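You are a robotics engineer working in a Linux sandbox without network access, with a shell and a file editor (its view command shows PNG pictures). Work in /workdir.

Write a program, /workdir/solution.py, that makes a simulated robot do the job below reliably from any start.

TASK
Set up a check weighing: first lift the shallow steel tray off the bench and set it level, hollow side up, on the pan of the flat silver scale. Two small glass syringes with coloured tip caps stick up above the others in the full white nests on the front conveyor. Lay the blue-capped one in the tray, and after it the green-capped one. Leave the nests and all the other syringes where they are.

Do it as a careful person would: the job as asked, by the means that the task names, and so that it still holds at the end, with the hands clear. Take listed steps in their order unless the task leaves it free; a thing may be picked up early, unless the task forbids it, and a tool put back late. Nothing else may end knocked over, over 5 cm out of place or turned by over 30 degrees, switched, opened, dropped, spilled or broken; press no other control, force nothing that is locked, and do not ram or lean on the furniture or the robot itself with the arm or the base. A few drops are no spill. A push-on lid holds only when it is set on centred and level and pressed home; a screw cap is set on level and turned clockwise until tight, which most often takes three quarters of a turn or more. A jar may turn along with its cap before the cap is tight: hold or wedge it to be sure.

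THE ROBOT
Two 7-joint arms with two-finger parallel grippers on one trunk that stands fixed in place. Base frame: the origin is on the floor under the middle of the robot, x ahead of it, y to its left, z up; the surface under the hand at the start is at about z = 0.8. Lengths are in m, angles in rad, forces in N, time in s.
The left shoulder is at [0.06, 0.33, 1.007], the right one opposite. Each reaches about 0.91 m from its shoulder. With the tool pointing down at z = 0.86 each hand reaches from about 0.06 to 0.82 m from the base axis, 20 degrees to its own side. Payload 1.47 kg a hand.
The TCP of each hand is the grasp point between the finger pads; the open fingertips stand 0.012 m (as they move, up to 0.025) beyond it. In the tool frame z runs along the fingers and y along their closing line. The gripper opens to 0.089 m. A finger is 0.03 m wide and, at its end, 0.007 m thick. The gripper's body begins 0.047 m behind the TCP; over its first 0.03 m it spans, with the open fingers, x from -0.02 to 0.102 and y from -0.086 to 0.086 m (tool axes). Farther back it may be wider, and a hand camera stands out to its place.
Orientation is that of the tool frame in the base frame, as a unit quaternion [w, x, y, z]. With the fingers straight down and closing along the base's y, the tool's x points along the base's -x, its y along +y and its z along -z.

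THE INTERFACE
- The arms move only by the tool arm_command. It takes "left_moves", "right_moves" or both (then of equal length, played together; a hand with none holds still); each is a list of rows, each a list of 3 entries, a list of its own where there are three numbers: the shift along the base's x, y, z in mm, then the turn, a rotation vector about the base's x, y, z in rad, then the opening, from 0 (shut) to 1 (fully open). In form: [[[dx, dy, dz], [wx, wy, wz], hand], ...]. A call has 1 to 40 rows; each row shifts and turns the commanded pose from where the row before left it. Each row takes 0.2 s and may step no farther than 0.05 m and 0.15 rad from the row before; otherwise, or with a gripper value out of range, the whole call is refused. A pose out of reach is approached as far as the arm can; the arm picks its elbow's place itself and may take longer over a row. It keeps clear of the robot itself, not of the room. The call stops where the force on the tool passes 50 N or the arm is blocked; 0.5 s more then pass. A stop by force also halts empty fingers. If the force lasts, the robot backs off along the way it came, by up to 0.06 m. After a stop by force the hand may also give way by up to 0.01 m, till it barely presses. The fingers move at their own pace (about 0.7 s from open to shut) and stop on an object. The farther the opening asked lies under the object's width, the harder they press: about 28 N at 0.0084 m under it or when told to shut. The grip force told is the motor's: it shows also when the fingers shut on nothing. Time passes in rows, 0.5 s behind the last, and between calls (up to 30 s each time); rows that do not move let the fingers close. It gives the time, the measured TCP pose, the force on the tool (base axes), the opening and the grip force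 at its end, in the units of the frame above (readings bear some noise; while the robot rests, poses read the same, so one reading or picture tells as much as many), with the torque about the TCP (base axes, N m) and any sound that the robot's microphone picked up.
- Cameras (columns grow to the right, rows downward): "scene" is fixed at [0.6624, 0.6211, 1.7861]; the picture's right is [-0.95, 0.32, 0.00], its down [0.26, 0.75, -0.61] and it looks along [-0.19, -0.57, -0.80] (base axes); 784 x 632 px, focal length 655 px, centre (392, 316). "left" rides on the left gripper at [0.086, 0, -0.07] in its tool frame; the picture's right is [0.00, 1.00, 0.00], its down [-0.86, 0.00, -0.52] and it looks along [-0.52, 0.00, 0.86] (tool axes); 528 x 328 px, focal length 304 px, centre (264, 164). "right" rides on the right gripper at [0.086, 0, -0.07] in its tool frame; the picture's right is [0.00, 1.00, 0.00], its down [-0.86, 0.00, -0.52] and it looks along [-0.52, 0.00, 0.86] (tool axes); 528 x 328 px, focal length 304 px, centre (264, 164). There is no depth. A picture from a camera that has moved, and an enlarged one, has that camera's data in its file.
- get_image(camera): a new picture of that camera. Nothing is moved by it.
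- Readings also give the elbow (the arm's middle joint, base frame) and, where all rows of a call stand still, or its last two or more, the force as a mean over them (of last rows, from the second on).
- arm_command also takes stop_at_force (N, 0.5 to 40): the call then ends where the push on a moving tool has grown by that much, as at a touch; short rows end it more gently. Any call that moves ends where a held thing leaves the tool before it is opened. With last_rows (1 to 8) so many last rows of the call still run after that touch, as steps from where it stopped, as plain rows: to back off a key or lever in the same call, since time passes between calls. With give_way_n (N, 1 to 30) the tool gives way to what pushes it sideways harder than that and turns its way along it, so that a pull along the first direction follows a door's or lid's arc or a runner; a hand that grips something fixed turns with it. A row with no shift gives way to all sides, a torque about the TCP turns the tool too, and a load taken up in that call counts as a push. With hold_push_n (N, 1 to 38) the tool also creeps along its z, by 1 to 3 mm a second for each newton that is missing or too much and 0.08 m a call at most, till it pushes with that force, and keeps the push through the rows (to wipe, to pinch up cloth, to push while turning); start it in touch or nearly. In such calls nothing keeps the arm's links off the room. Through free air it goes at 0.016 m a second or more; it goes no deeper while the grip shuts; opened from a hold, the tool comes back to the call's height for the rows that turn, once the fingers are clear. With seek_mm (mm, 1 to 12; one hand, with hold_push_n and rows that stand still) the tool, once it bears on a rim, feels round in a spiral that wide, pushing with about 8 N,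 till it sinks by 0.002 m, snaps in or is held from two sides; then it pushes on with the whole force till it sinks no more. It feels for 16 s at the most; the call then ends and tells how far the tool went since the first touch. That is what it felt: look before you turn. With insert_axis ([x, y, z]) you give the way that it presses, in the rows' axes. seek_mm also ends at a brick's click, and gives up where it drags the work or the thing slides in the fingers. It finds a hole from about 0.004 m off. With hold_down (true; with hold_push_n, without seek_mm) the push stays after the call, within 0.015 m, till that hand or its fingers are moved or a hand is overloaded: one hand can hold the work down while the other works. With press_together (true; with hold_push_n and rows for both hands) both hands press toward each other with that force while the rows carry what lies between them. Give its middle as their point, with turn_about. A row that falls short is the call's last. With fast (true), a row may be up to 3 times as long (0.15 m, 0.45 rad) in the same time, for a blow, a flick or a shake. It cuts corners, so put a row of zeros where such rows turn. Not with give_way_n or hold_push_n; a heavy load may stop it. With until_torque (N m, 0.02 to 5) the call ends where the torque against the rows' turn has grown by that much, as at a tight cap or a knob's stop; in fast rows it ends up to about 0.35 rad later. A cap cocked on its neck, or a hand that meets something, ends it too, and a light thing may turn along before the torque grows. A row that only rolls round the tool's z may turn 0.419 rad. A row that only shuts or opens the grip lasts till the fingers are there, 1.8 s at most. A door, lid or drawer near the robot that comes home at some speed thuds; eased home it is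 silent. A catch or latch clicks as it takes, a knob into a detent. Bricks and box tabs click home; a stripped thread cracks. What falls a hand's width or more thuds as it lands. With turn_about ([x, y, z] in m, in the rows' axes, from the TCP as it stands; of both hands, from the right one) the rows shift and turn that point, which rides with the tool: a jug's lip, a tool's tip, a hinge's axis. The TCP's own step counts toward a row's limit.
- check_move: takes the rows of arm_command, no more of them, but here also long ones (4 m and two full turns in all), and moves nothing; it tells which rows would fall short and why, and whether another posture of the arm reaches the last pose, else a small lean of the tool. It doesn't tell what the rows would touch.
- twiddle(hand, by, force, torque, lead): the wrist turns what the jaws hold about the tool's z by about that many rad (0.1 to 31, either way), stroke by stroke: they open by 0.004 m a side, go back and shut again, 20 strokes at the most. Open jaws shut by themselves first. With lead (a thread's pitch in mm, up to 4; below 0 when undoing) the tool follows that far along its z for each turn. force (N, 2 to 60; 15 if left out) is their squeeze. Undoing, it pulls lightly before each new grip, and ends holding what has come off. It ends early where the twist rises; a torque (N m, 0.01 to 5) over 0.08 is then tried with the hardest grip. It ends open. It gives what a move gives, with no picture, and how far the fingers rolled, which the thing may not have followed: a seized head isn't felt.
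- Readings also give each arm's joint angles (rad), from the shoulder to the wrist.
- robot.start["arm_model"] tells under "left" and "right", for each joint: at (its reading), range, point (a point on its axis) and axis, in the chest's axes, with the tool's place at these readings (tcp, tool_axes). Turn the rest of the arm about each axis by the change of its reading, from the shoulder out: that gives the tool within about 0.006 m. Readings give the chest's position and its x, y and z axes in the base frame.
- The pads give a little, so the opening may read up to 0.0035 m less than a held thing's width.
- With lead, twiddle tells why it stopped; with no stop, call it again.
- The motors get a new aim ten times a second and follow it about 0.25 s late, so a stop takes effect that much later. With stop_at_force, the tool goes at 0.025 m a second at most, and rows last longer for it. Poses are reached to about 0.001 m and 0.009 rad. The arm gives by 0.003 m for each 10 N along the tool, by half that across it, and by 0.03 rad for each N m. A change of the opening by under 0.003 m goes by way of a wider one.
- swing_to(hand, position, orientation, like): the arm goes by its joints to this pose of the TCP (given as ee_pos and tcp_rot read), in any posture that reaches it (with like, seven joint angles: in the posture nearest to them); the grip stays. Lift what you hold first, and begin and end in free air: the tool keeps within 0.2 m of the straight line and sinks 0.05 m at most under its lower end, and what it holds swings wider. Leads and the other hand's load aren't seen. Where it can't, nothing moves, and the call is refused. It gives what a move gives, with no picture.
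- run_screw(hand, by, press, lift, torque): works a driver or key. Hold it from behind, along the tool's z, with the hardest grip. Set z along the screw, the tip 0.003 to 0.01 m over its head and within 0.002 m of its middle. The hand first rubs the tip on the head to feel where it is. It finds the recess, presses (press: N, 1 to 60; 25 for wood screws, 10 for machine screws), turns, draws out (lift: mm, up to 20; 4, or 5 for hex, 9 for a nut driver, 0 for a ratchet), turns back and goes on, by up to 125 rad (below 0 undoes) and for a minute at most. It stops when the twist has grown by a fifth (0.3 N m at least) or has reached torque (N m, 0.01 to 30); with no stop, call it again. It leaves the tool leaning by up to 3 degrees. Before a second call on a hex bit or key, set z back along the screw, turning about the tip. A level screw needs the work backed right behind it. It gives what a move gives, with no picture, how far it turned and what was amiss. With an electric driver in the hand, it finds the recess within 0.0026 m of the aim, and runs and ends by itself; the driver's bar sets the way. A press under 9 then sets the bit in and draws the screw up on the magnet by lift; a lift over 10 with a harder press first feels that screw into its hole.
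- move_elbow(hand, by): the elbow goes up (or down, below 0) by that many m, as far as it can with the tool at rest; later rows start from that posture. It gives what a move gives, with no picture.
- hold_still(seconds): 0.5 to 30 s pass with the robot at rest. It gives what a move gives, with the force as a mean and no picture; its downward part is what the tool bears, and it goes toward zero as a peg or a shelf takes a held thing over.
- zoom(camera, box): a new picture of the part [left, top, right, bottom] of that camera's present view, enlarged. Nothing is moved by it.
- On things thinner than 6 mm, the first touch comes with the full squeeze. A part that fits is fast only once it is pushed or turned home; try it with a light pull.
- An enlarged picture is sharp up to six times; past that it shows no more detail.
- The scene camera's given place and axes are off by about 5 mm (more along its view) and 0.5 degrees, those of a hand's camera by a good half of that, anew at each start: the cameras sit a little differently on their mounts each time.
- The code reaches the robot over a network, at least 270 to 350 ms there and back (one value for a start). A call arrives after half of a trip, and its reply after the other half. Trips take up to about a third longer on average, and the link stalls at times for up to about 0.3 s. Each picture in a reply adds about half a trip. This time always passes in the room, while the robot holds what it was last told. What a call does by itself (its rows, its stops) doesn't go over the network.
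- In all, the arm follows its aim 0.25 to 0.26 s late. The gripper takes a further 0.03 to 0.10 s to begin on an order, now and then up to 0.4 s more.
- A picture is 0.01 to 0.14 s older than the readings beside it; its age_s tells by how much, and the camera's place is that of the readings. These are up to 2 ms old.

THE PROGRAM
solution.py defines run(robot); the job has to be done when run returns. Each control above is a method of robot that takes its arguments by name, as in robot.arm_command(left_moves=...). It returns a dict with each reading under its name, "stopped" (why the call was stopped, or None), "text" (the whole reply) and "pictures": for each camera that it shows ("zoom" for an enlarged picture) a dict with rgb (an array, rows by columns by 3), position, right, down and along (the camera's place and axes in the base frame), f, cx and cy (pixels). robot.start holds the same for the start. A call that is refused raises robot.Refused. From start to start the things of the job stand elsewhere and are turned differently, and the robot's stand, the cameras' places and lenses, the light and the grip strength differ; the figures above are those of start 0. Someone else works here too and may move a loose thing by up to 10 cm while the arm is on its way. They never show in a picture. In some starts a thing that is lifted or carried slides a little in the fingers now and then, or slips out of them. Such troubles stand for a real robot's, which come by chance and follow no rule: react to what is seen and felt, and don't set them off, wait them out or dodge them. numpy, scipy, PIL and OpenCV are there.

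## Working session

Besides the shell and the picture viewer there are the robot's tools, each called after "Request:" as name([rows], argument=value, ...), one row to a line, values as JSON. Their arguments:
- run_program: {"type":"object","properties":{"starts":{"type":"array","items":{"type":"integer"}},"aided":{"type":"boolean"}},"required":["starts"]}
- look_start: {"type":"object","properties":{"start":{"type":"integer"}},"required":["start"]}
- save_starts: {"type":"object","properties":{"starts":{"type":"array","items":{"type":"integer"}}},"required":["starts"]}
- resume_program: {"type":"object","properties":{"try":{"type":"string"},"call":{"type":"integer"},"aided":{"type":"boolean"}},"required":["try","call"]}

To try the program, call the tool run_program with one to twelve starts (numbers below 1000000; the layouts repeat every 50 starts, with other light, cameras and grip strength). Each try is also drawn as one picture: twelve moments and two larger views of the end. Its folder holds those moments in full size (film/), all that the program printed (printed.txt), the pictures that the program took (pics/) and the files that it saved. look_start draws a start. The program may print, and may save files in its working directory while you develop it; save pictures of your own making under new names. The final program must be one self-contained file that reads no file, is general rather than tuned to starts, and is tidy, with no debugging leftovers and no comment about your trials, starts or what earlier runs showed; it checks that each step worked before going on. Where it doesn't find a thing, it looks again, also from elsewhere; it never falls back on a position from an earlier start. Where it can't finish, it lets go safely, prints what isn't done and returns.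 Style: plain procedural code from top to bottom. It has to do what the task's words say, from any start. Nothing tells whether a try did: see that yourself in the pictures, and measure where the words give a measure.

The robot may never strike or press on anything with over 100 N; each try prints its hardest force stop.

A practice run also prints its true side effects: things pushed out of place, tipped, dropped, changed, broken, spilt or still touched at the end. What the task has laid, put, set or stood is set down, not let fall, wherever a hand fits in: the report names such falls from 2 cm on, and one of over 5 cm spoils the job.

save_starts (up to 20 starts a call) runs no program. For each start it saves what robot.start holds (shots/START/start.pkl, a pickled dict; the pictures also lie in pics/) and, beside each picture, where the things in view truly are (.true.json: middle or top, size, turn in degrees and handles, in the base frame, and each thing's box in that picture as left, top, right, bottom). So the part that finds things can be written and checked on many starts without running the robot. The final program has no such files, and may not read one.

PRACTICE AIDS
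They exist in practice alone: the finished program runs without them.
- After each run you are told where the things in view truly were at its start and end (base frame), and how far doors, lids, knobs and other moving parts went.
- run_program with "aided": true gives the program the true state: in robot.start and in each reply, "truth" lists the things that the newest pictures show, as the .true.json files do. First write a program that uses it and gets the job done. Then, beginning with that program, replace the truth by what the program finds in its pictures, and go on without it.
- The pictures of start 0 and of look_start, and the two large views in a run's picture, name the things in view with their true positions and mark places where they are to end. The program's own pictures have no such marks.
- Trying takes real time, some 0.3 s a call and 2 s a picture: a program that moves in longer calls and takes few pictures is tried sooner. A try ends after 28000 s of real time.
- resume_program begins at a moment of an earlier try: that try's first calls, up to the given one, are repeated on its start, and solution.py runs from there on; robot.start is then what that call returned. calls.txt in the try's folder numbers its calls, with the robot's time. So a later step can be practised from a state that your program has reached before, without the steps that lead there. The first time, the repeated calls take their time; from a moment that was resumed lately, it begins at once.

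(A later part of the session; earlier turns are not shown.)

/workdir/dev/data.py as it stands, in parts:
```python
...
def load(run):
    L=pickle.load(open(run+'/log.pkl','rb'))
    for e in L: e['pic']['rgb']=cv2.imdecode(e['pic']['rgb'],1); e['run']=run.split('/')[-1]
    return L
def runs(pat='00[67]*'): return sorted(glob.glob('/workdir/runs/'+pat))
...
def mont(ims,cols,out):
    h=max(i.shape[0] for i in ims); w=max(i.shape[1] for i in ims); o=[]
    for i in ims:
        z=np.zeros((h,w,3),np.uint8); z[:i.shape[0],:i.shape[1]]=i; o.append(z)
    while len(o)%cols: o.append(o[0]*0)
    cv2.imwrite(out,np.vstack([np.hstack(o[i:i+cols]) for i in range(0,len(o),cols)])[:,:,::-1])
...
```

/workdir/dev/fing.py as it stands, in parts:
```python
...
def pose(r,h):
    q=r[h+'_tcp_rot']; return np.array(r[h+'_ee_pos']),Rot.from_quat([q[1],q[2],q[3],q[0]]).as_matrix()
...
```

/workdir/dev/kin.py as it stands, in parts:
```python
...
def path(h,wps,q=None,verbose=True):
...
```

View /tmp/a.png

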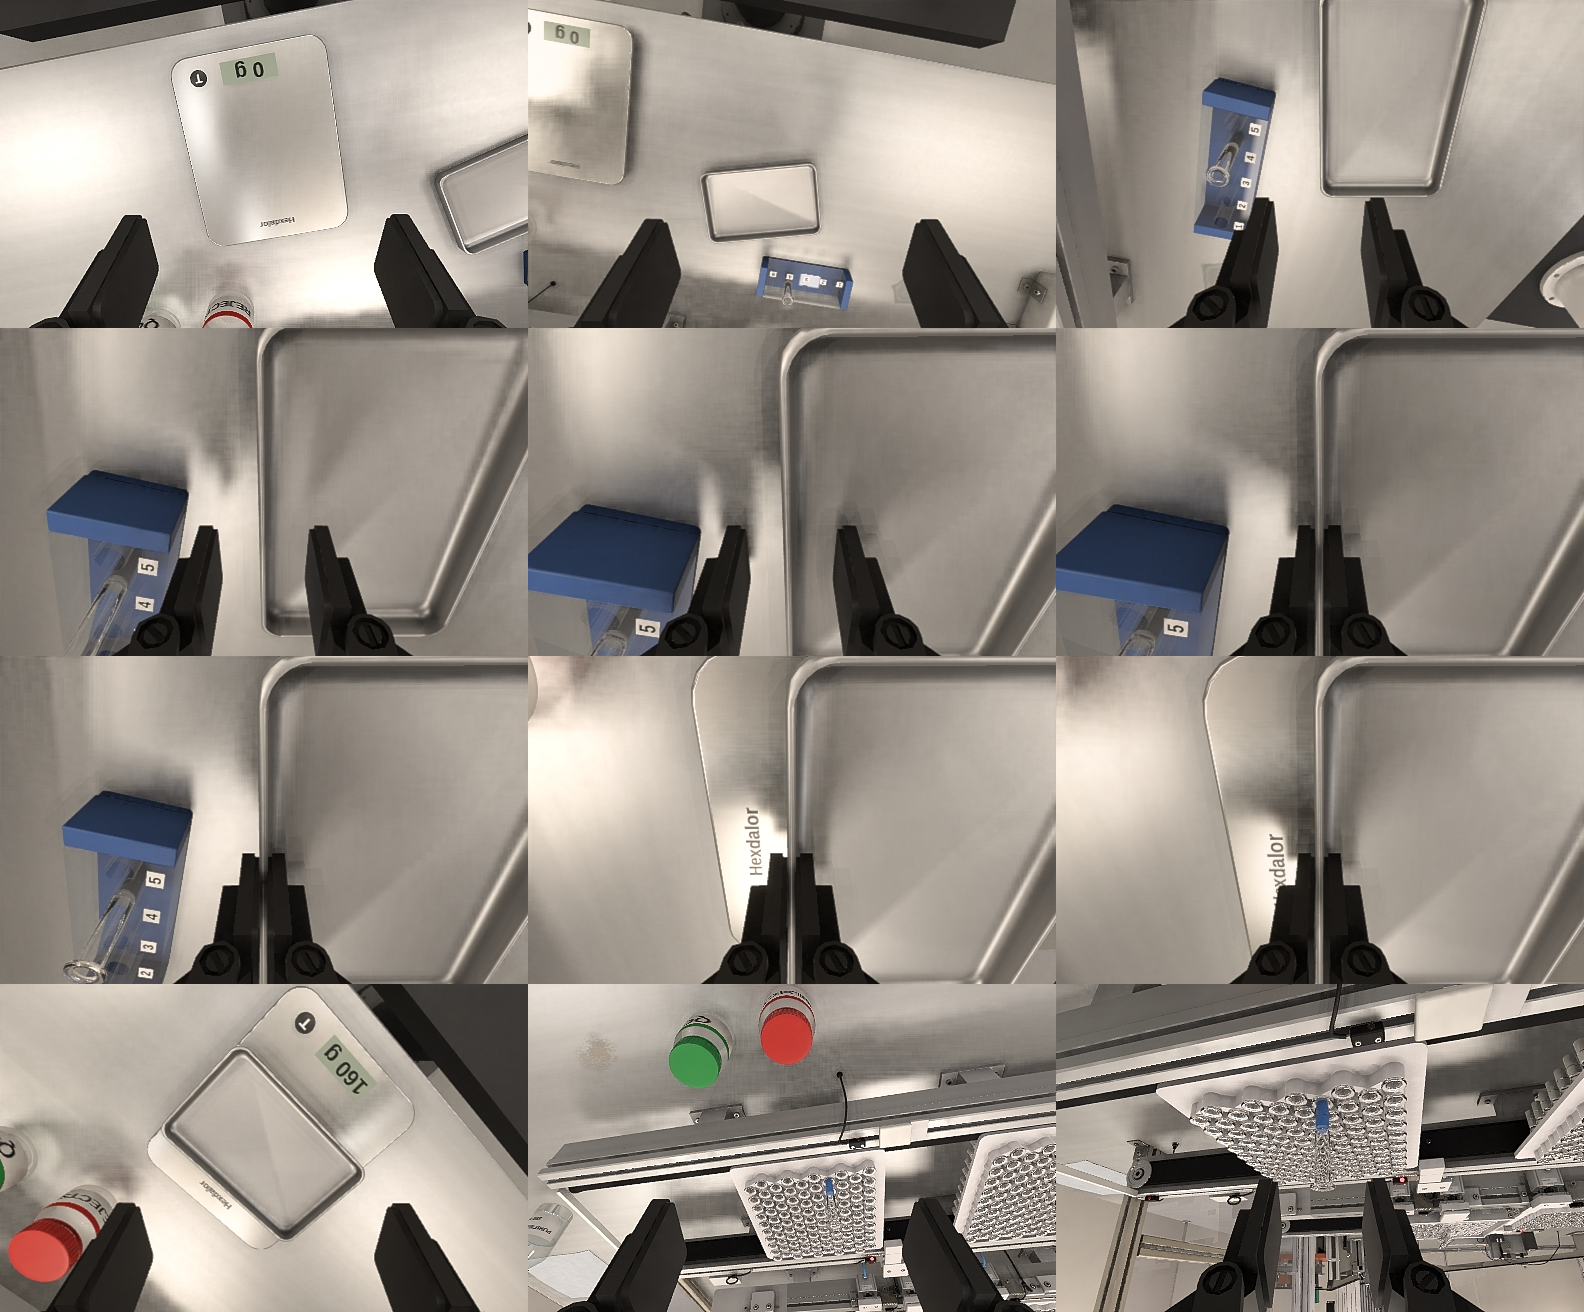

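View /workdir/start0/pics/000_scene.png

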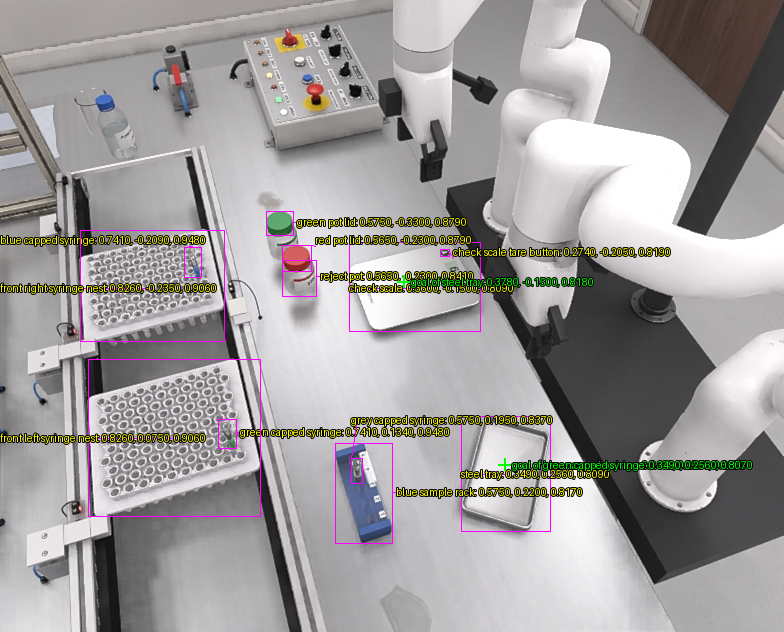

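```bash
cd /workdir; python3 - <<'E'
import json
d=json.load(open('shots/0/pics/000_scene.true.json'))
for k,v in d.items():
    if k=='things':
        for t in v: print({a:b for a,b in t.items() if a!='box'})
    else: print(k,v)
E
cat runs/006_start1/printed.txt | cut -c1-220 | head -40; ls runs/006_start1
```

```text
time_s 0.0
{'name': 'steel tray', 'centre': [0.349, 0.256, 0.809], 'size': [0.17, 0.11, 0.018], 'yaw': -126.0, 'tilt': 0, 'foot_top_z': [0.8, 0.818]}
{'name': 'check scale pan', 'top': [0.378, -0.15, 0.818], 'size': [0.146, 0.14], 'yaw': -90.0}
{'name': 'blue capped syringe', 'centre': [0.741, -0.209, 0.948], 'size': [0.017, 0.017, 0.064], 'yaw': -90.0, 'tilt': 0, 'foot_top_z': [0.916, 0.98]}
{'name': 'green capped syringe', 'centre': [0.741, 0.134, 0.948], 'size': [0.017, 0.017, 0.064], 'yaw': -90.0, 'tilt': 0, 'foot_top_z': [0.916, 0.98]}
{'name': 'front left syringe nest', 'centre': [0.826, 0.075, 0.906], 'size': [0.2, 0.23, 0.017], 'yaw': -90.0, 'tilt': 0, 'foot_top_z': [0.897, 0.914]}
{'name': 'front right syringe nest', 'centre': [0.826, -0.235, 0.906], 'size': [0.2, 0.23, 0.017], 'yaw': -90.0, 'tilt': 0, 'foot_top_z': [0.897, 0.914]}
{'name': 'grey capped syringe', 'centre': [0.575, 0.195, 0.837], 'size': [0.017, 0.017, 0.064], 'yaw': -90.0, 'tilt': 0, 'foot_top_z': [0.805, 0.869]}
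{'name': 'check scale', 'centre': [0.36, -0.15, 0.809], 'size': [0.17, 0.22, 0.018], 'yaw': -90.0, 'tilt': 0, 'foot_top_z': [0.8, 0.818]}
{'name': 'red pot lid', 'centre': [0.565, -0.23, 0.879], 'size': [0.051, 0.051, 0.015], 'yaw': -90.0, 'tilt': 0, 'foot_top_z': [0.871, 0.886]}
{'name': 'blue sample rack', 'centre': [0.575, 0.22, 0.817], 'size': [0.14, 0.048, 0.035], 'yaw': -90.0, 'tilt': 0, 'foot_top_z': [0.8, 0.835]}
{'name': 'check scale tare button', 'centre': [0.274, -0.205, 0.819], 'handles': [[0.274, -0.205, 0.821]], 'moves': 'slides', 'axis': [0.0, 0.0, -1.0], 'now': -0.0, 'shut_open': [0.0, 0.002]}
{'name': 'reject pot', 'centre': [0.565, -0.23, 0.841], 'size': [0.06, 0.06, 0.083], 'yaw': -90.0, 'tilt': 0, 'foot_top_z': [0.8, 0.883]}
{'name': 'green pot lid', 'centre': [0.575, -0.33, 0.879], 'size': [0.051, 0.051, 0.015], 'yaw': -90.0, 'tilt': 0, 'foot_top_z': [0.871, 0.886]}
  #1 get_image scene  steel [0.462, 0.136, 0.809] 105.0 0 | blue  [0.741, -0.209, 0.948] -90.0 0 | green [0.741, 0.134, 0.948] -90.0 0
  #2 2.1s arm_c r above:39 [0.3691, -0.1503, 1.0558] F [0.5, 0.4, 0.5] w 0.0887 0.0 q [0.9, -0.2, -0.5, 2.0, 0.1, 1.6, -2.5] el 1.31
  #3 get_image right  steel [0.462, 0.136, 0.809] 105.0 0 | blue  [0.741, -0.209, 0.948] -90.0 0 | green [0.741, 0.134, 0.948] -90.0 0
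  #4 5.8s arm_c r  [0.4022, -0.4488, 1.1199] F [0.6, -0.2, 0.4] w 0.0887 0.1 q [0.6, -0.5, -0.7, 2.0, -0.3, 1.6, -2.7] el 1.28
  #5 7.5s arm_c l above:39 [0.366, 0.1647, 1.145] F [0.1, 0.9, -0.3] w 0.0887 0.1 q [1.6, -0.3, -1.0, 1.7, -0.0, 1.9, -2.3] el 1.29
  #6 get_image left  steel [0.462, 0.136, 0.809] 105.0 0 | blue  [0.741, -0.209, 0.948] -90.0 0 | green [0.741, 0.134, 0.948] -90.0 0
  #7 11.9s arm_c l  [0.5142, 0.1492, 0.9694] F [-0.1, 0.0, -0.1] w 0.0355 0.1 q [1.3, 0.1, -0.9, 2.0, 0.1, 1.1, -1.0] el 1.29
  #8 get_image left  steel [0.462, 0.136, 0.809] 105.0 0 | blue  [0.741, -0.209, 0.948] -90.0 0 | green [0.741, 0.134, 0.948] -90.0 0
  #9 14.1s arm_c l  [0.5131, 0.1499, 0.8586] F [0.5, -0.2, 0.4] w 0.0355 0.1 q [1.2, 0.3, -0.9, 2.1, 0.3, 0.8, -1.2] el 1.28
  #10 get_image left  steel [0.462, 0.136, 0.809] 105.0 0 | blue  [0.741, -0.209, 0.948] -90.0 0 | green [0.741, 0.134, 0.948] -90.0 0
  #11 16.7s arm_c l  [0.5125, 0.1491, 0.8296] F [-0.2, -1.1, 0.2] w 0.0355 0.1 q [1.2, 0.4, -0.8, 2.1, 0.4, 0.8, -1.2] el 1.27
  #12 get_image left  steel [0.462, 0.136, 0.809] 105.0 0 | blue  [0.741, -0.209, 0.948] -90.0 0 | green [0.741, 0.134, 0.948] -90.0 0
  #13 18.8s arm_c l  [0.5125, 0.149, 0.8299] F [0.4, 0.5, -0.6] w 0.0032 25.0 q [1.2, 0.4, -0.8, 2.1, 0.4, 0.8, -1.2] el 1.27
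  #14 20.6s hold_ r  [0.4022, -0.4489, 1.12] F [-0.3, -0.2, -0.6] w 0.0887 0.1 q [0.6, -0.5, -0.7, 2.0, -0.3, 1.6, -2.7] el 1.28
  #15 get_image left  steel [0.461, 0.136, 0.809] 105.0 0 | blue  [0.741, -0.209, 0.948] -90.0 0 | green [0.741, 0.134, 0.948] -90.0 0
  #16 22.8s arm_c l  [0.5128, 0.1486, 0.8694] F [-0.2, 0.7, -0.8] w 0.0032 24.9 q [1.2, 0.3, -0.9, 2.1, 0.3, 0.9, -1.1] el 1.28
  #17 24.6s hold_ r  [0.4022, -0.4489, 1.1199] F [0.3, -0.7, -0.5] w 0.0887 0.0 q [0.6, -0.5, -0.7, 2.0, -0.3, 1.6, -2.7] el 1.28
[-0.4, 0.0, -1.5] [-0.01, -0.06, -0.02]
  #18 get_image left  steel [0.461, 0.136, 0.847] 105.0 1 | blue  [0.741, -0.209, 0.948] -90.0 0 | green [0.741, 0.134, 0.948] -90.0 0
  #19 29.4s arm_c l  [0.4308, -0.1506, 0.8692] F [0.0, -0.2, -1.2] w 0.0032 25.3 q [1.4, 0.6, -0.6, 1.6, 0.4, 1.1, -0.9] el 1.22
  #20 get_image left  steel [0.378, -0.149, 0.848] 90.0 1 | blue  [0.741, -0.209, 0.948] -90.0 0 | green [0.741, 0.134, 0.948] -90.0 0
  #21 get_image scene  steel [0.378, -0.149, 0.847] 90.0 1 | blue  [0.741, -0.209, 0.948] -90.0 0 | green [0.741, 0.134, 0.948] -90.0 0
  #22 zoom scene  steel [0.378, -0.149, 0.848] 90.0 1 | blue  [0.741, -0.209, 0.948] -90.0 0 | green [0.741, 0.134, 0.948] -90.0 0
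  #23 34.0s arm_c l  [0.432, -0.1504, 0.848] F [0.1, 0.0, 0.0] w 0.0032 25.4 q [1.4, 0.7, -0.6, 1.6, 0.4, 1.0, -0.9] el 1.21 stopped in row 10 (left hand): the force on the tool changed by as much as was asked; the comma
  #24 get_image left  steel [0.378, -0.149, 0.827] 90.0 0 | blue  [0.741, -0.209, 0.948] -90.0 0 | green [0.741, 0.134, 0.948] -90.0 0
  #25 36.2s arm_c l  [0.4309, -0.1507, 0.848] F [-0.2, 0.9, 0.1] w 0.0269 0.1 q [1.4, 0.7, -0.6, 1.6, 0.4, 1.0, -0.9] el 1.21
  #26 37.9s arm_c l  [0.4322, -0.1502, 0.9269] F [-0.4, -0.6, -0.7] w 0.0269 0.0 q [1.4, 0.6, -0.6, 1.5, 0.3, 1.2, -0.9] el 1.23
  #27 40.2s arm_c l above:39 [0.3667, -0.1621, 1.0119] F [0.8, 0.4, -0.2] w 0.089 0.1 q [1.3, 0.4, -0.5, 1.5, 0.4, 1.3, -1.6] el 1.26
  #28 get_image left  steel [0.378, -0.149, 0.827] 90.0 0 | blue  [0.741, -0.209, 0.948] -90.0 0 | green [0.741, 0.134, 0.948] -90.0 0
  #29 44.4s arm_c l  [0.3978, 0.36, 1.1185] F [0.7, 0.0, 0.3] w 0.089 0.0 q [1.0, -0.7, -0.7, 2.0, -0.4, 1.7, -2.3] el 1.25
  #30 get_image scene  steel [0.378, -0.149, 0.827] 90.0 0 | blue  [0.741, -0.209, 0.948] -90.0 0 | green [0.741, 0.134, 0.948] -90.0 0
  #31 get_image scene  steel [0.378, -0.149, 0.827] 90.0 0 | blue  [0.741, -0.209, 0.948] -90.0 0 | green [0.741, 0.134, 0.948] -90.0 0
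  #32 48.0s swing r  [0.5494, -0.2205, 1.1206] F [-0.7, -0.3, 0.7] w 0.0887 0.0 q [0.5, -0.0, -0.2, 1.7, -0.1, 1.3, -2.7] el 1.30
  #33 get_image right  steel [0.378, -0.149, 0.827] 90.0 0 | blue  [0.741, -0.209, 0.948] -90.0 0 | green [0.741, 0.134, 0.948] -90.0 0
  #34 51.0s arm_c r  [0.6693, -0.1912, 1.0256] F [0.7, -1.0, 0.0] w 0.0357 0.0 q [0.5, 0.2, -0.2, 1.9, -0.5, 0.6, -2.3] el 1.29
  #35 get_image right  steel [0.378, -0.149, 0.827] 90.0 0 | blue  [0.741, -0.209, 0.948] -90.0 0 | green [0.741, 0.134, 0.948] -90.0 0
  #36 get_image right  steel [0.378, -0.149, 0.827] 90.0 0 | blue  [0.741, -0.209, 0.948] -90.0 0 | green [0.741, 0.134, 0.948] -90.0 0
  #37 zoom right  steel [0.378, -0.149, 0.827] 90.0 0 | blue  [0.741, -0.209, 0.948] -90.0 0 | green [0.741, 0.134, 0.948] -90.0 0
  #38 54.9s arm_c r  [0.692, -0.1966, 0.9737] F [-0.3, -0.2, -0.1] w 0.0357 0.1 q [0.5, 0.3, -0.2, 1.9, -0.5, 0.5, -2.2] el 1.27
  #39 get_image right  steel [0.378, -0.149, 0.827] 90.0 0 | blue  [0.741, -0.209, 0.948] -90.0 0 | green [0.741, 0.134, 0.948] -90.0 0
calls.txt
film
film.png
log.pkl
pics
printed.txt
solution.py
```

```bash
cd /workdir; cat > dev/p1.py <<'E'
"""Sets the steel tray on the scale's pan, then lays the blue-capped and the green-capped syringe in it."""
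import cv2
import numpy as np
from scipy.optimize import least_squares
from scipy.spatial.transform import Rotation

# Sizes of the things, in m.
BENCH_Z = 0.8
TRAY_HALF = np.array([0.085, 0.055])
TRAY_RIM = 0.017
SCALE_Z = BENCH_Z + 0.018
SCALE_HALF = np.array([0.11, 0.085])
DISPLAY_SIZE = np.array([0.059, 0.0235])
DISPLAY_TO_BUTTON, DISPLAY_TO_MIDDLE, DISPLAY_TO_PAN = 0.055, 0.086, 0.104
CAP_LENGTH, CAP_WIDTH = 0.0205, 0.0094

# The robot.
SIDE = {'left': 1, 'right': -1}
OTHER = {'left': 'right', 'right': 'left'}
SHOULDER = np.array([0.06, 0.33])
DOWN = np.diag([-1.0, 1.0, -1.0])
UP = np.array([0.0, 0.0, 1.0])
CAMERA_PLACE = np.array([0.086, 0.0, -0.07])
CAMERA_ALONG = np.array([-0.52, 0.0, 0.86])
FULL_OPENING = 0.089
FINGERTIP = np.array([0.0, 0.0, 0.025])
FINGER_CORNER = np.array([-0.015, 0.0, 0.025])


# ---------------------------------------------------------------- geometry

def about(axis, degrees):
    return Rotation.from_euler(axis, degrees, degrees=True).as_matrix()


def tool_axes(yaw, lean=0.0):
    """Fingers down, turned by yaw about the vertical; a lean over 0 draws the fingertips back."""
    return about('z', yaw) @ about('y', lean) @ DOWN


def heading(vector):
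    return np.degrees(np.arctan2(vector[1], vector[0]))


def slope(axes):
    return np.degrees(np.arccos(min(axes[2, 2], 1.0)))


def project(pic, points):
    offset = np.asarray(points) - pic['position']
    depth = np.maximum(offset @ pic['along'], 1e-3)
    return np.stack([pic['cx'] - 0.5 + pic['f'] * (offset @ pic['right']) / depth,
                     pic['cy'] - 0.5 + pic['f'] * (offset @ pic['down']) / depth], -1)


def rays(pic, pixels):
    uv = (np.asarray(pixels) + 0.5 - [pic['cx'], pic['cy']]) / pic['f']
    way = pic['along'] + uv[..., :1] * pic['right'] + uv[..., 1:] * pic['down']
    return way / np.linalg.norm(way, axis=-1, keepdims=True)


def sample(pic, image, points):
    """The image's values at a 2-D array of points in the room; NaN where they are out of view."""
    return cv2.remap(image, project(pic, points).astype(np.float32), None, cv2.INTER_LINEAR, borderValue=np.nan)


def bench_grid(z, step):
    x, y = np.meshgrid(np.arange(0.1, 0.75, step), np.arange(-0.55, 0.6, step))
    return np.stack([x, y, np.full_like(x, z)], -1)


# ---------------------------------------------------------------- pictures

def brightness(pic):
    """Log brightness, NaN on the fingers."""
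    image = np.log(pic['rgb'].astype(np.float32).mean(2) + 8)
    if 'tool' in pic:
        place, axes, width = pic['tool']
        tip = 0.027 if width < 0.06 else 0.016
        covered = np.zeros(image.shape, np.uint8)
        for side in (1, -1):
            corners = [[x, side * (width / 2 + y), z] for x in (-0.016, 0.016)
                       for y, z in ((-0.002, tip), (0.009, tip), (-0.002, -0.04), (0.028, -0.025))]
            outline = project(pic, place + np.array(corners) @ axes.T).astype(np.int32)
            cv2.fillConvexPoly(covered, cv2.convexHull(outline), 1)
        image[covered > 0] = np.nan
    return image


def balanced(pic):
    """Red, green and blue with the colour cast taken out."""
    rgb = pic['rgb'].astype(np.float32)
    some = rgb.reshape(-1, 3)[::7] + 1
    cast = np.median(some / some.mean(1, keepdims=True), 0)
    return np.moveaxis(rgb / cast + 8, 2, 0)


def camera_shift(images, focal, centre):
    """How far a hand camera sits from its nominal place (right, down, along), from its open fingers."""
    grey = np.max([image.astype(np.float32).mean(2) for image in images], 0)
    dark, bright = np.percentile(grey[-60:], 10), np.median(grey[190:290])
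    mask = (cv2.resize(grey, None, fx=4, fy=4) < dark + 0.4 * (bright - dark)).astype(np.uint8)
    mask[:len(mask) // 2] = 0
    boxes = cv2.connectedComponentsWithStats(cv2.morphologyEx(mask, cv2.MORPH_OPEN, np.ones((9, 9))))[2][1:] / 4
    on_left = boxes[:, 0] + boxes[:, 2] / 2 < centre[0]
    if on_left.all() or not on_left.any():
        return None
    left, right = (part[np.argmax(part[:, 4])] for part in (boxes[on_left], boxes[~on_left]))
    inner = np.array([left[0] + left[2], right[0]])
    depth = focal * FULL_OPENING / max(inner[1] - inner[0], 1)
    along = 0.1193 - depth
    shift = np.array([(centre[0] - inner.mean()) * depth / focal,
                      0.0195 - ((left[1] + right[1]) / 2 - centre[1]) * (0.108 - along) / focal, along])
    return shift if abs(left[1] - right[1]) < 5 and np.all(np.abs(shift) < [0.007, 0.007, 0.016]) else None


# ---------------------------------------------------------------- the scale

def scale_in(pic):
    """Finds the scale by its pale green display and the dark tare button beside it."""
    step = 0.001
    grid = bench_grid(SCALE_Z, step)
    red, green, blue = np.log(balanced(pic))
    tint = sample(pic, cv2.GaussianBlur(green - (red + blue) / 2, (0, 0), 1), grid)
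    grey = sample(pic, brightness(pic), grid)
    disc = cv2.circle(np.zeros((25, 25), np.float32), (12, 12), 8, -1.0, -1)
    for level in (0.04, 0.03, 0.055, 0.02):
        mask = cv2.morphologyEx((tint > level).astype(np.uint8), cv2.MORPH_CLOSE, np.ones((5, 5)))
        mask = cv2.morphologyEx(mask, cv2.MORPH_OPEN, np.ones((3, 3)))
        for outline in cv2.findContours(mask, cv2.RETR_EXTERNAL, cv2.CHAIN_APPROX_SIMPLE)[0]:
            middle, size, angle = cv2.minAreaRect(outline)
            if np.abs(np.sort(size)[::-1] * step - DISPLAY_SIZE).max() > 0.006:
                continue
            display = grid[0, 0] + np.append(middle, 0) * step
            for way in (0, 180):
                guess = middle + about('z', angle + way + 90 * (size[0] < size[1]))[:2, 0] * DISPLAY_TO_BUTTON / step
                corner = np.round(guess).astype(int) - 19
                patch = grey[corner[1]:corner[1] + 39, corner[0]:corner[0] + 39]
                if patch.shape != (39, 39) or np.isnan(patch).any():
                    continue
                _, match, _, at = cv2.minMaxLoc(cv2.matchTemplate(patch, disc, cv2.TM_CCOEFF_NORMED))
                if match > 0.55:
                    button = grid[0, 0] + np.append(corner + at + 12, 0) * step
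                    axes = about('z', heading(button - display) + 90)
                    return {'pan': display + DISPLAY_TO_PAN * axes[:, 0], 'axes': axes, 'button': button,
                            'middle': display + DISPLAY_TO_MIDDLE * axes[:, 0]}
    return None


# ---------------------------------------------------------------- the tray

def tray_guesses(pic):
    """The places where four dark lines best form the tray's walls."""
    step = 0.002
    grid = bench_grid(BENCH_Z + 0.016, step)
    grey = sample(pic, brightness(pic), grid)
    seen = cv2.erode(np.isfinite(grey).astype(np.uint8), np.ones((3, 3)))
    grey = cv2.GaussianBlur(np.nan_to_num(grey), (0, 0), 0.8)
    ridge = np.minimum(cv2.morphologyEx(grey, cv2.MORPH_BLACKHAT, np.ones((9, 9))), 0.4) * seen
    ridge = ridge.astype(np.float32)
    size = int(np.hypot(*ridge.shape))
    half_long, half_short = np.round((TRAY_HALF - 0.003) / step).astype(int)
    guesses = []
    for yaw in range(0, 180, 3):
        warp = cv2.getRotationMatrix2D((ridge.shape[1] / 2, ridge.shape[0] / 2), yaw, 1)
        warp[:, 2] += (size - np.array(ridge.shape[::-1])) / 2
        turned = cv2.warpAffine(ridge, warp, (size, size))
        walls = []
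        for axis, box, offset in ((0, (2 * half_long - 11, 1), half_short), (1, (1, 2 * half_short - 11), half_long)):
            line = cv2.blur(turned, box)
            line = line - np.maximum(np.roll(line, 6, axis), np.roll(line, -6, axis))
            line = cv2.dilate(line, np.ones((5, 1) if axis == 0 else (1, 5)))
            walls += [np.roll(line, offset, axis), np.roll(line, -offset, axis)]
        _, score, _, at = cv2.minMaxLoc(cv2.blur(np.min(walls, 0) + np.mean(walls, 0), (5, 5)))
        spot = cv2.invertAffineTransform(warp) @ np.append(at, 1)
        guesses.append((score, yaw, grid[0, 0] + np.append(spot, 0) * step))
    guesses.sort(key=lambda guess: -guess[0])
    return [{'rim': rim, 'axes': about('z', yaw)} for _, yaw, rim in guesses[:4]]


def rim_marks(pic, grey, tray, reach):
    """For short stretches of the rim, the sight line along which its outer edge shows (or None)."""
    step = 0.0004
    shifts = np.arange(-reach, reach + step / 2, step)
    across = np.arange(-reach - 0.008, reach + 0.006, step)
    marks = []
    for wall, (axis, sign) in enumerate(((0, 1), (0, -1), (1, 1), (1, -1))):
        outward, lengthwise = sign * np.eye(3)[axis], np.eye(3)[1 - axis]
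        span = TRAY_HALF[1 - axis] - 0.019
        for at in np.linspace(-span, span, 7 + 4 * axis):
            spot = outward * TRAY_HALF[axis] + lengthwise * at
            strip = spot + across[:, None, None] * outward + np.linspace(-0.005, 0.005, 9)[:, None] * lengthwise
            profile = sample(pic, grey, tray['rim'] + strip @ tray['axes'].T).mean(1)
            eye = (pic['position'] - tray['rim']) @ tray['axes'] - spot
            shade = (0.0006, 0.004) if eye @ outward > 0.15 * eye[2] else (-0.007, -0.0032)
            bead, dark = (np.mean([np.interp(shifts + t, across, profile) for t in np.linspace(*band, 7)], 0)
                          for band in ((-0.0024, -0.0002), shade))
            contrast = bead - dark
            if np.isfinite(contrast).mean() < 0.7:
                continue
            best = np.nanargmax(contrast)
            found = contrast[best] > 0.12 and 0 < best < len(shifts) - 1
            edge = tray['rim'] + tray['axes'] @ (spot + shifts[best] * outward)
            marks.append((wall, spot, lengthwise, edge - pic['position'] if found else None))
    return marks


def fit_tray(pic, guess):
    """Fits the rim's pose near a guess; None if the picture does not bear it out."""
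    grey = brightness(pic)

    def posed(change):
        return {'rim': guess['rim'] + change[:3], 'axes': Rotation.from_rotvec(change[3:]).as_matrix() @ guess['axes']}

    def misses(change):
        tray = posed(change)
        normals = np.cross(sights, ways @ tray['axes'].T)
        normals /= np.linalg.norm(normals, axis=1, keepdims=True)
        return np.sum((tray['rim'] + spots @ tray['axes'].T - pic['position']) * normals, 1) * 1000

    def costs(change):
        return np.append(misses(change), change * [20, 20, 60, 8, 8, 2])

    change = np.zeros(6)
    for reach in (0.012, 0.006, 0.004):
        marks = rim_marks(pic, grey, posed(change), reach)
        found = [mark for mark in marks if mark[3] is not None]
        if len(found) < 10:
            return None
        walls, spots, ways, sights = (np.array(column) for column in zip(*found))
        change = least_squares(costs, change, loss='soft_l1', f_scale=0.5, x_scale=[0.001] * 3 + [0.01] * 3).x
    good = np.abs(misses(change)) < 1.2
    walls_seen = np.sum(np.bincount(walls[good], minlength=4) >= 2)
    if good.sum() < max(10, 0.65 * len(marks)) or walls_seen < 3:
        return None
    return dict(posed(change), support=good.sum(), total=len(marks))


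def tray_in(pic):
    fits = [fit for fit in (fit_tray(pic, guess) for guess in tray_guesses(pic)) if fit and fit['support'] >= 20]
    return max(fits, key=lambda fit: fit['support'], default=None)
E
cat > dev/t1.py <<'E'
import sys,time; sys.path.insert(0,'/workdir/dev')
from data import *
import p1 as M
from fing import pose
def prep(run):
    L=load(run)
    for h in('left','right'):
        E=[e for e in L if e['cam']==h and not e['zoom'] and e['read'][h+'_grip_width']>0.087]
        d=M.camera_shift([e['pic']['rgb'] for e in E],304,(264,164))
        if d is None: print('nocal',run,h); d=np.zeros(3)
        for e in L:
            if e['cam']==h:
                p=e['pic']; p['position']=p['position']+d[0]*p['right']+d[1]*p['down']+d[2]*p['along']
                p['tool']=(*pose(e['read'],h),e['read'][h+'_grip_width'])
    return L
def terr(f,t):
    if f is None: return None
    return np.round((f['rim']-t['centre']-np.array([0,0,0.008]))*1000,1).tolist(),round((M.heading(f['axes'][:,0])-t['yaw']+90)%180-90,1),round(M.slope(f['axes']),1),t['tilt'],int(f['support']),f['total']
if __name__=='__main__':
  for r in runs():
    L=prep(r); H=[e for e in L if e['cam']!='scene' and not e['zoom']]
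    t0=time.time(); s=M.scale_in(H[0]['pic']); t1=time.time()
    c=np.array(H[0]['truth']['check scale']['centre'])
    f=M.tray_in(H[1]['pic']); t2=time.time()
    print(r[-7:],s and (np.round((s['middle']-c)[:2]*1000,1),round(M.heading(s['axes'][:,0]),1)),terr(f,H[1]['truth']['steel tray']),'%.2f %.2f'%(t1-t0,t2-t1))
E
python3 dev/t1.py
```

```text
_start0 (array([0.5, 0.3]), np.float64(0.5)) ([-1.7, 0.4, 1.4], np.float64(-0.5), np.float64(0.6), 0, 36, 36) 0.19 2.07
_start1 (array([-0.5,  0.3]), np.float64(0.5)) ([-1.3, 1.0, 0.0], np.float64(0.3), np.float64(0.7), 0, 36, 36) 0.18 2.38
_start2 (array([-2.5, -1.3]), np.float64(-0.5)) ([-3.8, 6.9, 15.6], np.float64(-2.7), np.float64(15.0), 0, 28, 36) 0.16 2.50
_start7 (array([0.5, 0.8]), np.float64(0.5)) ([1.6, 0.2, -0.3], np.float64(-0.1), np.float64(0.6), 0, 25, 25) 0.16 2.75
start11 (array([0.5, 0.8]), np.float64(0.5)) ([0.0, 0.5, 1.4], np.float64(0.5), np.float64(1.6), 0, 34, 36) 0.18 2.21
start14 (array([ 0., -0.]), np.float64(0.0)) ([-7.2, 8.6, 12.0], np.float64(3.4), np.float64(16.3), 0, 27, 36) 0.17 2.71
start15 (array([-1.5,  2.8]), np.float64(1.5)) ([0.7, -2.3, 5.5], np.float64(0.4), np.float64(2.0), 0, 36, 36) 0.18 2.23
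start21 (array([0.5, 0.2]), np.float64(-0.5)) ([-8.3, 7.8, 20.1], np.float64(-0.9), np.float64(5.7), 0, 23, 24) 0.17 2.37
start28 (array([0. , 0.5]), np.float64(0.0)) ([-0.2, -0.8, 2.2], np.float64(-0.1), np.float64(1.4), 0, 34, 36) 0.15 2.12
_start3 (array([-1., -0.]), np.float64(0.0)) ([-10.8, -1.8, 21.0], np.float64(2.5), np.float64(14.4), 0, 29, 36) 0.19 2.65
start32 (array([-0.5,  0.2]), np.float64(-0.5)) ([-1.3, 7.0, 8.3], np.float64(-0.7), np.float64(4.0), 0, 23, 23) 0.18 2.27
start34 (array([-1. ,  0.5]), np.float64(0.0)) ([5.9, 6.6, 21.7], np.float64(-3.0), np.float64(11.5), 0, 26, 35) 0.17 2.35
_start4 (array([-0.5, -0.2]), np.float64(0.5)) ([-12.1, -5.0, 17.5], np.float64(-4.0), np.float64(15.3), 0, 29, 36) 0.26 2.83
_start9 (array([-0.5, -0.3]), np.float64(-0.5)) ([-1.1, -0.4, 1.3], np.float64(0.1), np.float64(0.3), 0, 36, 36) 0.23 2.07
```

```bash
cd /workdir; cat > dev/t2.py <<'E'
from t1 import *
def draw(pic,f,t,k=3,reach=0.006):
    c=M.project(pic,np.array(t['centre'])); im=cv2.resize(pic['rgb'],None,fx=k,fy=k,interpolation=cv2.INTER_CUBIC)
    g=M.brightness(pic); m=cv2.resize(np.isnan(g).astype(np.uint8),None,fx=k,fy=k); im[m>0,0]=120
    if f:
        for w,s,l,sight in M.rim_marks(pic,g,f,reach):
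            u=M.project(pic,f['rim']+f['axes']@s); cv2.circle(im,tuple(((u+.5)*k).astype(int)),1,(0,0,255),-1)
            if sight is not None:
                u=M.project(pic,pic['position']+sight); cv2.circle(im,tuple(((u+.5)*k).astype(int)),2,(255,0,0),-1)
    return im,(c*k).astype(int)
if __name__=='__main__':
  ims=[]
  for r in runs():
    if r.split('start')[1] not in ('2','14','21','3','32','4'): continue
    L=prep(r); H=[e for e in L if e['cam']!='scene' and not e['zoom']]
    e=H[1]; t=e['truth']['steel tray']
    G=M.tray_guesses(e['pic'])
    for g in G: print(r[-7:],terr(dict(g,support=0,total=0),t),'->',terr(M.fit_tray(e['pic'],g),t))
    im,c=draw(e['pic'],dict(rim=np.array(t['centre'])+[0,0,0.008],axes=M.about('z',t['yaw'])),t)
    im=np.pad(im,((250,250),(250,250),(0,0))); ims.append(im[c[1]:c[1]+500,c[0]:c[0]+500])
  mont(ims,3,'/tmp/a.png')
E
python3 dev/t2.py | sed 's/np.float64//g'
```

```text
_start2 ([-3.0, 1.8, -1.0], (1.0), (0.0), 0, 0, 0) -> ([-3.8, 6.9, 15.6], (-2.7), (15.0), 0, 28, 36)
_start2 ([-1.3, 1.6, -1.0], (-2.0), (0.0), 0, 0, 0) -> ([-3.7, 6.7, 14.6], (-2.7), (14.6), 0, 28, 36)
_start2 ([-0.5, 0.8, -1.0], (4.0), (0.0), 0, 0, 0) -> ([-3.8, 6.9, 15.2], (-2.8), (14.8), 0, 28, 36)
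_start2 ([-1.2, 0.2, -1.0], (-5.0), (0.0), 0, 0, 0) -> ([-3.8, 6.7, 14.9], (-2.7), (14.6), 0, 28, 36)
start14 ([-1.4, 6.7, -1.0], (0.0), (0.0), 0, 0, 0) -> ([-1.3, 10.6, 12.2], (-4.5), (16.9), 0, 24, 36)
start14 ([-1.3, 5.4, -1.0], (3.0), (0.0), 0, 0, 0) -> ([-7.2, 8.6, 12.0], (3.4), (16.3), 0, 27, 36)
start14 ([-0.8, 6.2, -1.0], (-3.0), (0.0), 0, 0, 0) -> ([-1.2, 10.5, 12.0], (-4.6), (17.0), 0, 26, 36)
start14 ([-1.4, 4.2, -1.0], (6.0), (0.0), 0, 0, 0) -> ([-7.2, 8.4, 11.9], (3.6), (16.4), 0, 25, 36)
start21 ([-6.8, 2.2, -1.0], (0.0), (0.0), 0, 0, 0) -> ([-8.3, 7.8, 20.1], (-0.9), (5.7), 0, 23, 24)
start21 ([-7.0, -1.0, -1.0], (-3.0), (0.0), 0, 0, 0) -> ([-8.4, 7.8, 20.3], (-0.9), (5.8), 0, 23, 24)
start21 ([-6.5, 3.5, -1.0], (3.0), (0.0), 0, 0, 0) -> ([-8.7, 7.9, 20.8], (-1.0), (5.7), 0, 23, 24)
start21 ([-7.1, -2.1, -1.0], (-6.0), (0.0), 0, 0, 0) -> ([-8.9, 8.0, 21.4], (-1.1), (5.8), 0, 23, 24)
_start3 ([-6.1, -0.2, -1.0], (1.0), (0.0), 0, 0, 0) -> ([-10.7, -1.8, 20.8], (2.6), (14.5), 0, 26, 36)
_start3 ([-6.4, 0.5, -1.0], (-2.0), (0.0), 0, 0, 0) -> ([-10.7, -1.8, 20.5], (2.6), (14.4), 0, 26, 36)
_start3 ([-5.7, -0.7, -1.0], (4.0), (0.0), 0, 0, 0) -> ([-10.6, -1.8, 20.6], (2.5), (14.3), 0, 27, 36)
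_start3 ([-4.6, -0.3, -1.0], (-5.0), (0.0), 0, 0, 0) -> ([-10.8, -1.8, 21.0], (2.5), (14.4), 0, 29, 36)
start32 ([-6.4, 1.7, -1.0], (-2.0), (0.0), 0, 0, 0) -> ([3.7, -1.1, -1.7], (0.5), (0.8), 0, 21, 22)
start32 ([-5.6, 2.5, -1.0], (1.0), (0.0), 0, 0, 0) -> ([3.8, -1.3, -2.0], (0.3), (0.8), 0, 21, 22)
start32 ([-5.0, 1.0, -1.0], (-5.0), (0.0), 0, 0, 0) -> ([-1.3, 7.0, 8.3], (-0.7), (4.0), 0, 23, 23)
start32 ([-4.7, 3.3, -1.0], (4.0), (0.0), 0, 0, 0) -> ([4.4, -1.6, -3.1], (0.4), (1.6), 0, 21, 22)
_start4 ([-5.9, -3.4, -1.0], (-2.0), (0.0), 0, 0, 0) -> ([-12.3, -5.2, 18.1], (-4.0), (15.4), 0, 28, 36)
_start4 ([-5.8, -4.3, -1.0], (1.0), (0.0), 0, 0, 0) -> ([-12.1, -5.0, 17.5], (-4.0), (15.3), 0, 29, 36)
_start4 ([-5.1, -3.8, -1.0], (-5.0), (0.0), 0, 0, 0) -> ([-12.3, -5.2, 18.2], (-4.0), (15.4), 0, 28, 36)
_start4 ([-4.7, -6.3, -1.0], (4.0), (0.0), 0, 0, 0) -> ([-12.1, -5.1, 18.0], (-4.0), (15.2), 0, 29, 36)
```

View /tmp/a.png

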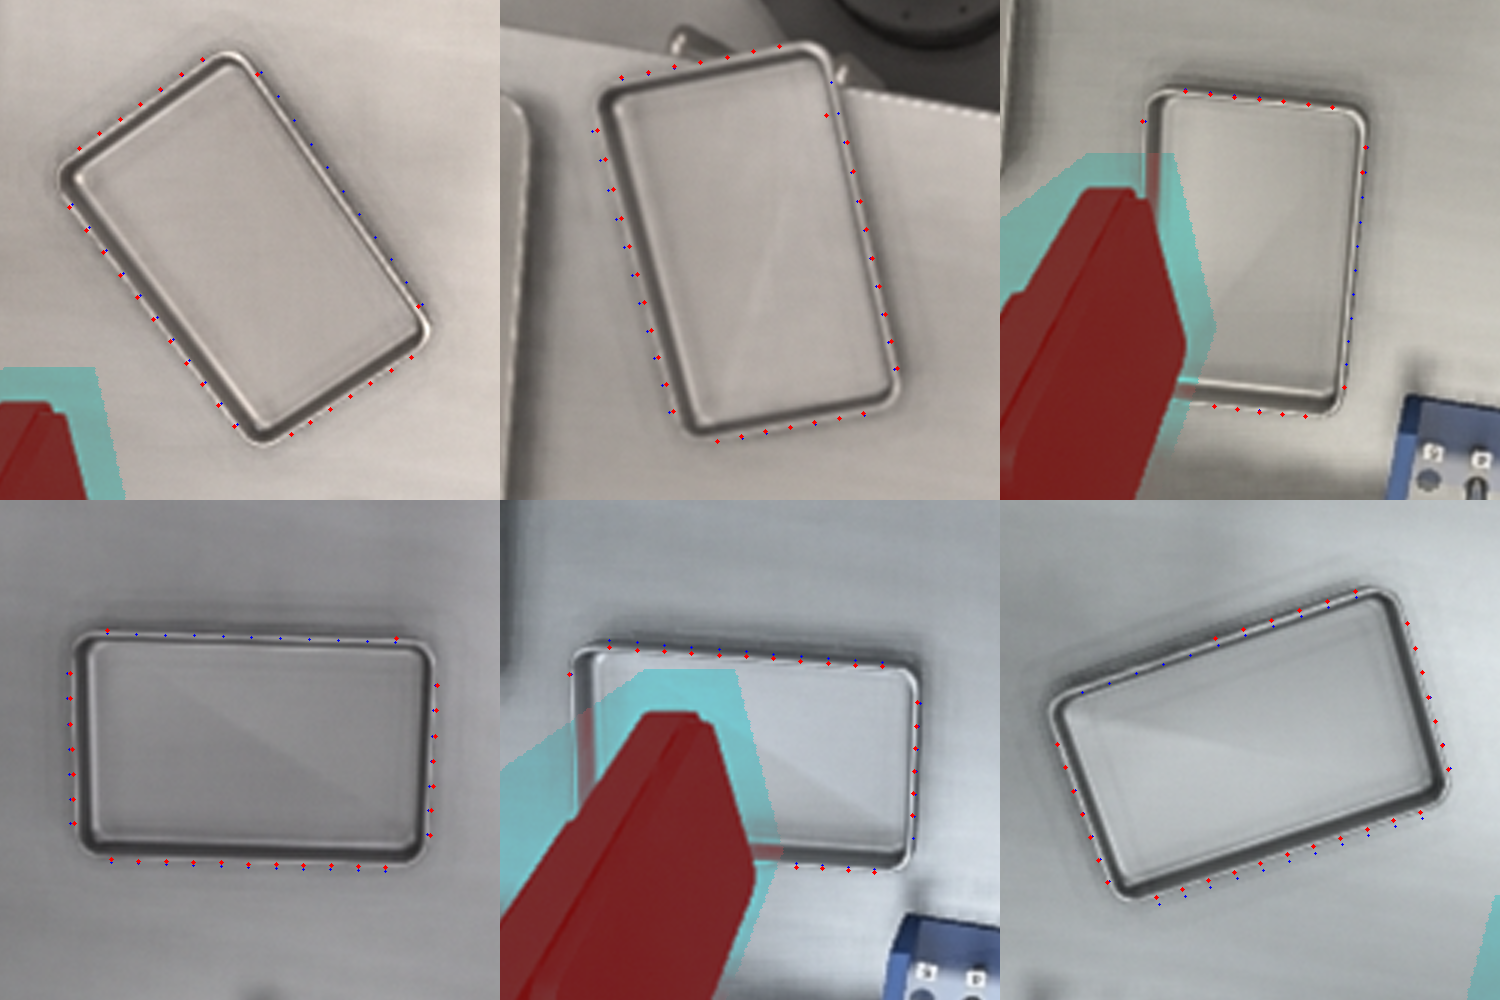

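```bash
cd /workdir; cat > dev/t3.py <<'E'
from t1 import *
P=[]
across=np.arange(-0.02,0.02,0.0004)
for r in runs():
    L=prep(r)
    for e in L:
        t=e['truth'].get('steel tray')
        if e['cam']=='scene' or not t or t['tilt']!=0 or t['centre'][2] not in (0.809,0.827): continue
        pic=e['pic']; grey=M.brightness(pic); tray=dict(rim=np.array(t['centre'])+[0,0,0.008],axes=M.about('z',t['yaw']))
        for axis,sign in ((0,1),(0,-1),(1,1),(1,-1)):
            outward, lengthwise = sign * np.eye(3)[axis], np.eye(3)[1 - axis]
            span = M.TRAY_HALF[1 - axis] - 0.019
            for at in np.linspace(-span, span, 7 + 4 * axis):
                spot = outward * M.TRAY_HALF[axis] + lengthwise * at
                strip = spot + across[:, None, None] * outward + np.linspace(-0.005, 0.005, 9)[:, None] * lengthwise
                pr = M.sample(pic, grey, tray['rim'] + strip @ tray['axes'].T).mean(1)
                eye = (pic['position'] - tray['rim']) @ tray['axes'] - spot
                res=((tray['rim']+tray['axes']@spot-pic['position'])@pic['along'])/pic['f']
                if np.isfinite(pr).all() and eye[2]>0.03: P.append((eye@outward/eye[2],res,t['centre'][2],pr))
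pickle.dump(P,open('/tmp/prof.pkl','wb'))
s=np.array([p[0] for p in P]); res=np.array([p[1] for p in P]); pr=np.array([p[3] for p in P]); pr-=pr[:,:6].mean(1,keepdims=True)
ims=[]
for sel in (res>0.0011,(res<0.0011)&(res>0.0006),res<0.0006):
    k=np.nonzero(sel&(np.abs(s)<1.3))[0]; k=k[np.argsort(s[k])]; k=k[np.linspace(0,len(k)-1,900).astype(int)]
    im=np.clip(150+pr[k]*150,0,255).astype(np.uint8); im=cv2.resize(im,(500,900),interpolation=cv2.INTER_NEAREST); im=np.dstack([im]*3)
    im[::6,250]=(255,0,0)
    for v in (-1,-.5,-.2,-.1,0,.1,.2,.3,.5,1):
        y=np.searchsorted(s[k],v); cv2.putText(im,str(v),(2,int(y)),0,0.5,(255,0,0),1)
    ims.append(im)
mont(ims,3,'/tmp/a.png')
E
python3 dev/t3.py
```

```text
(no output)
```

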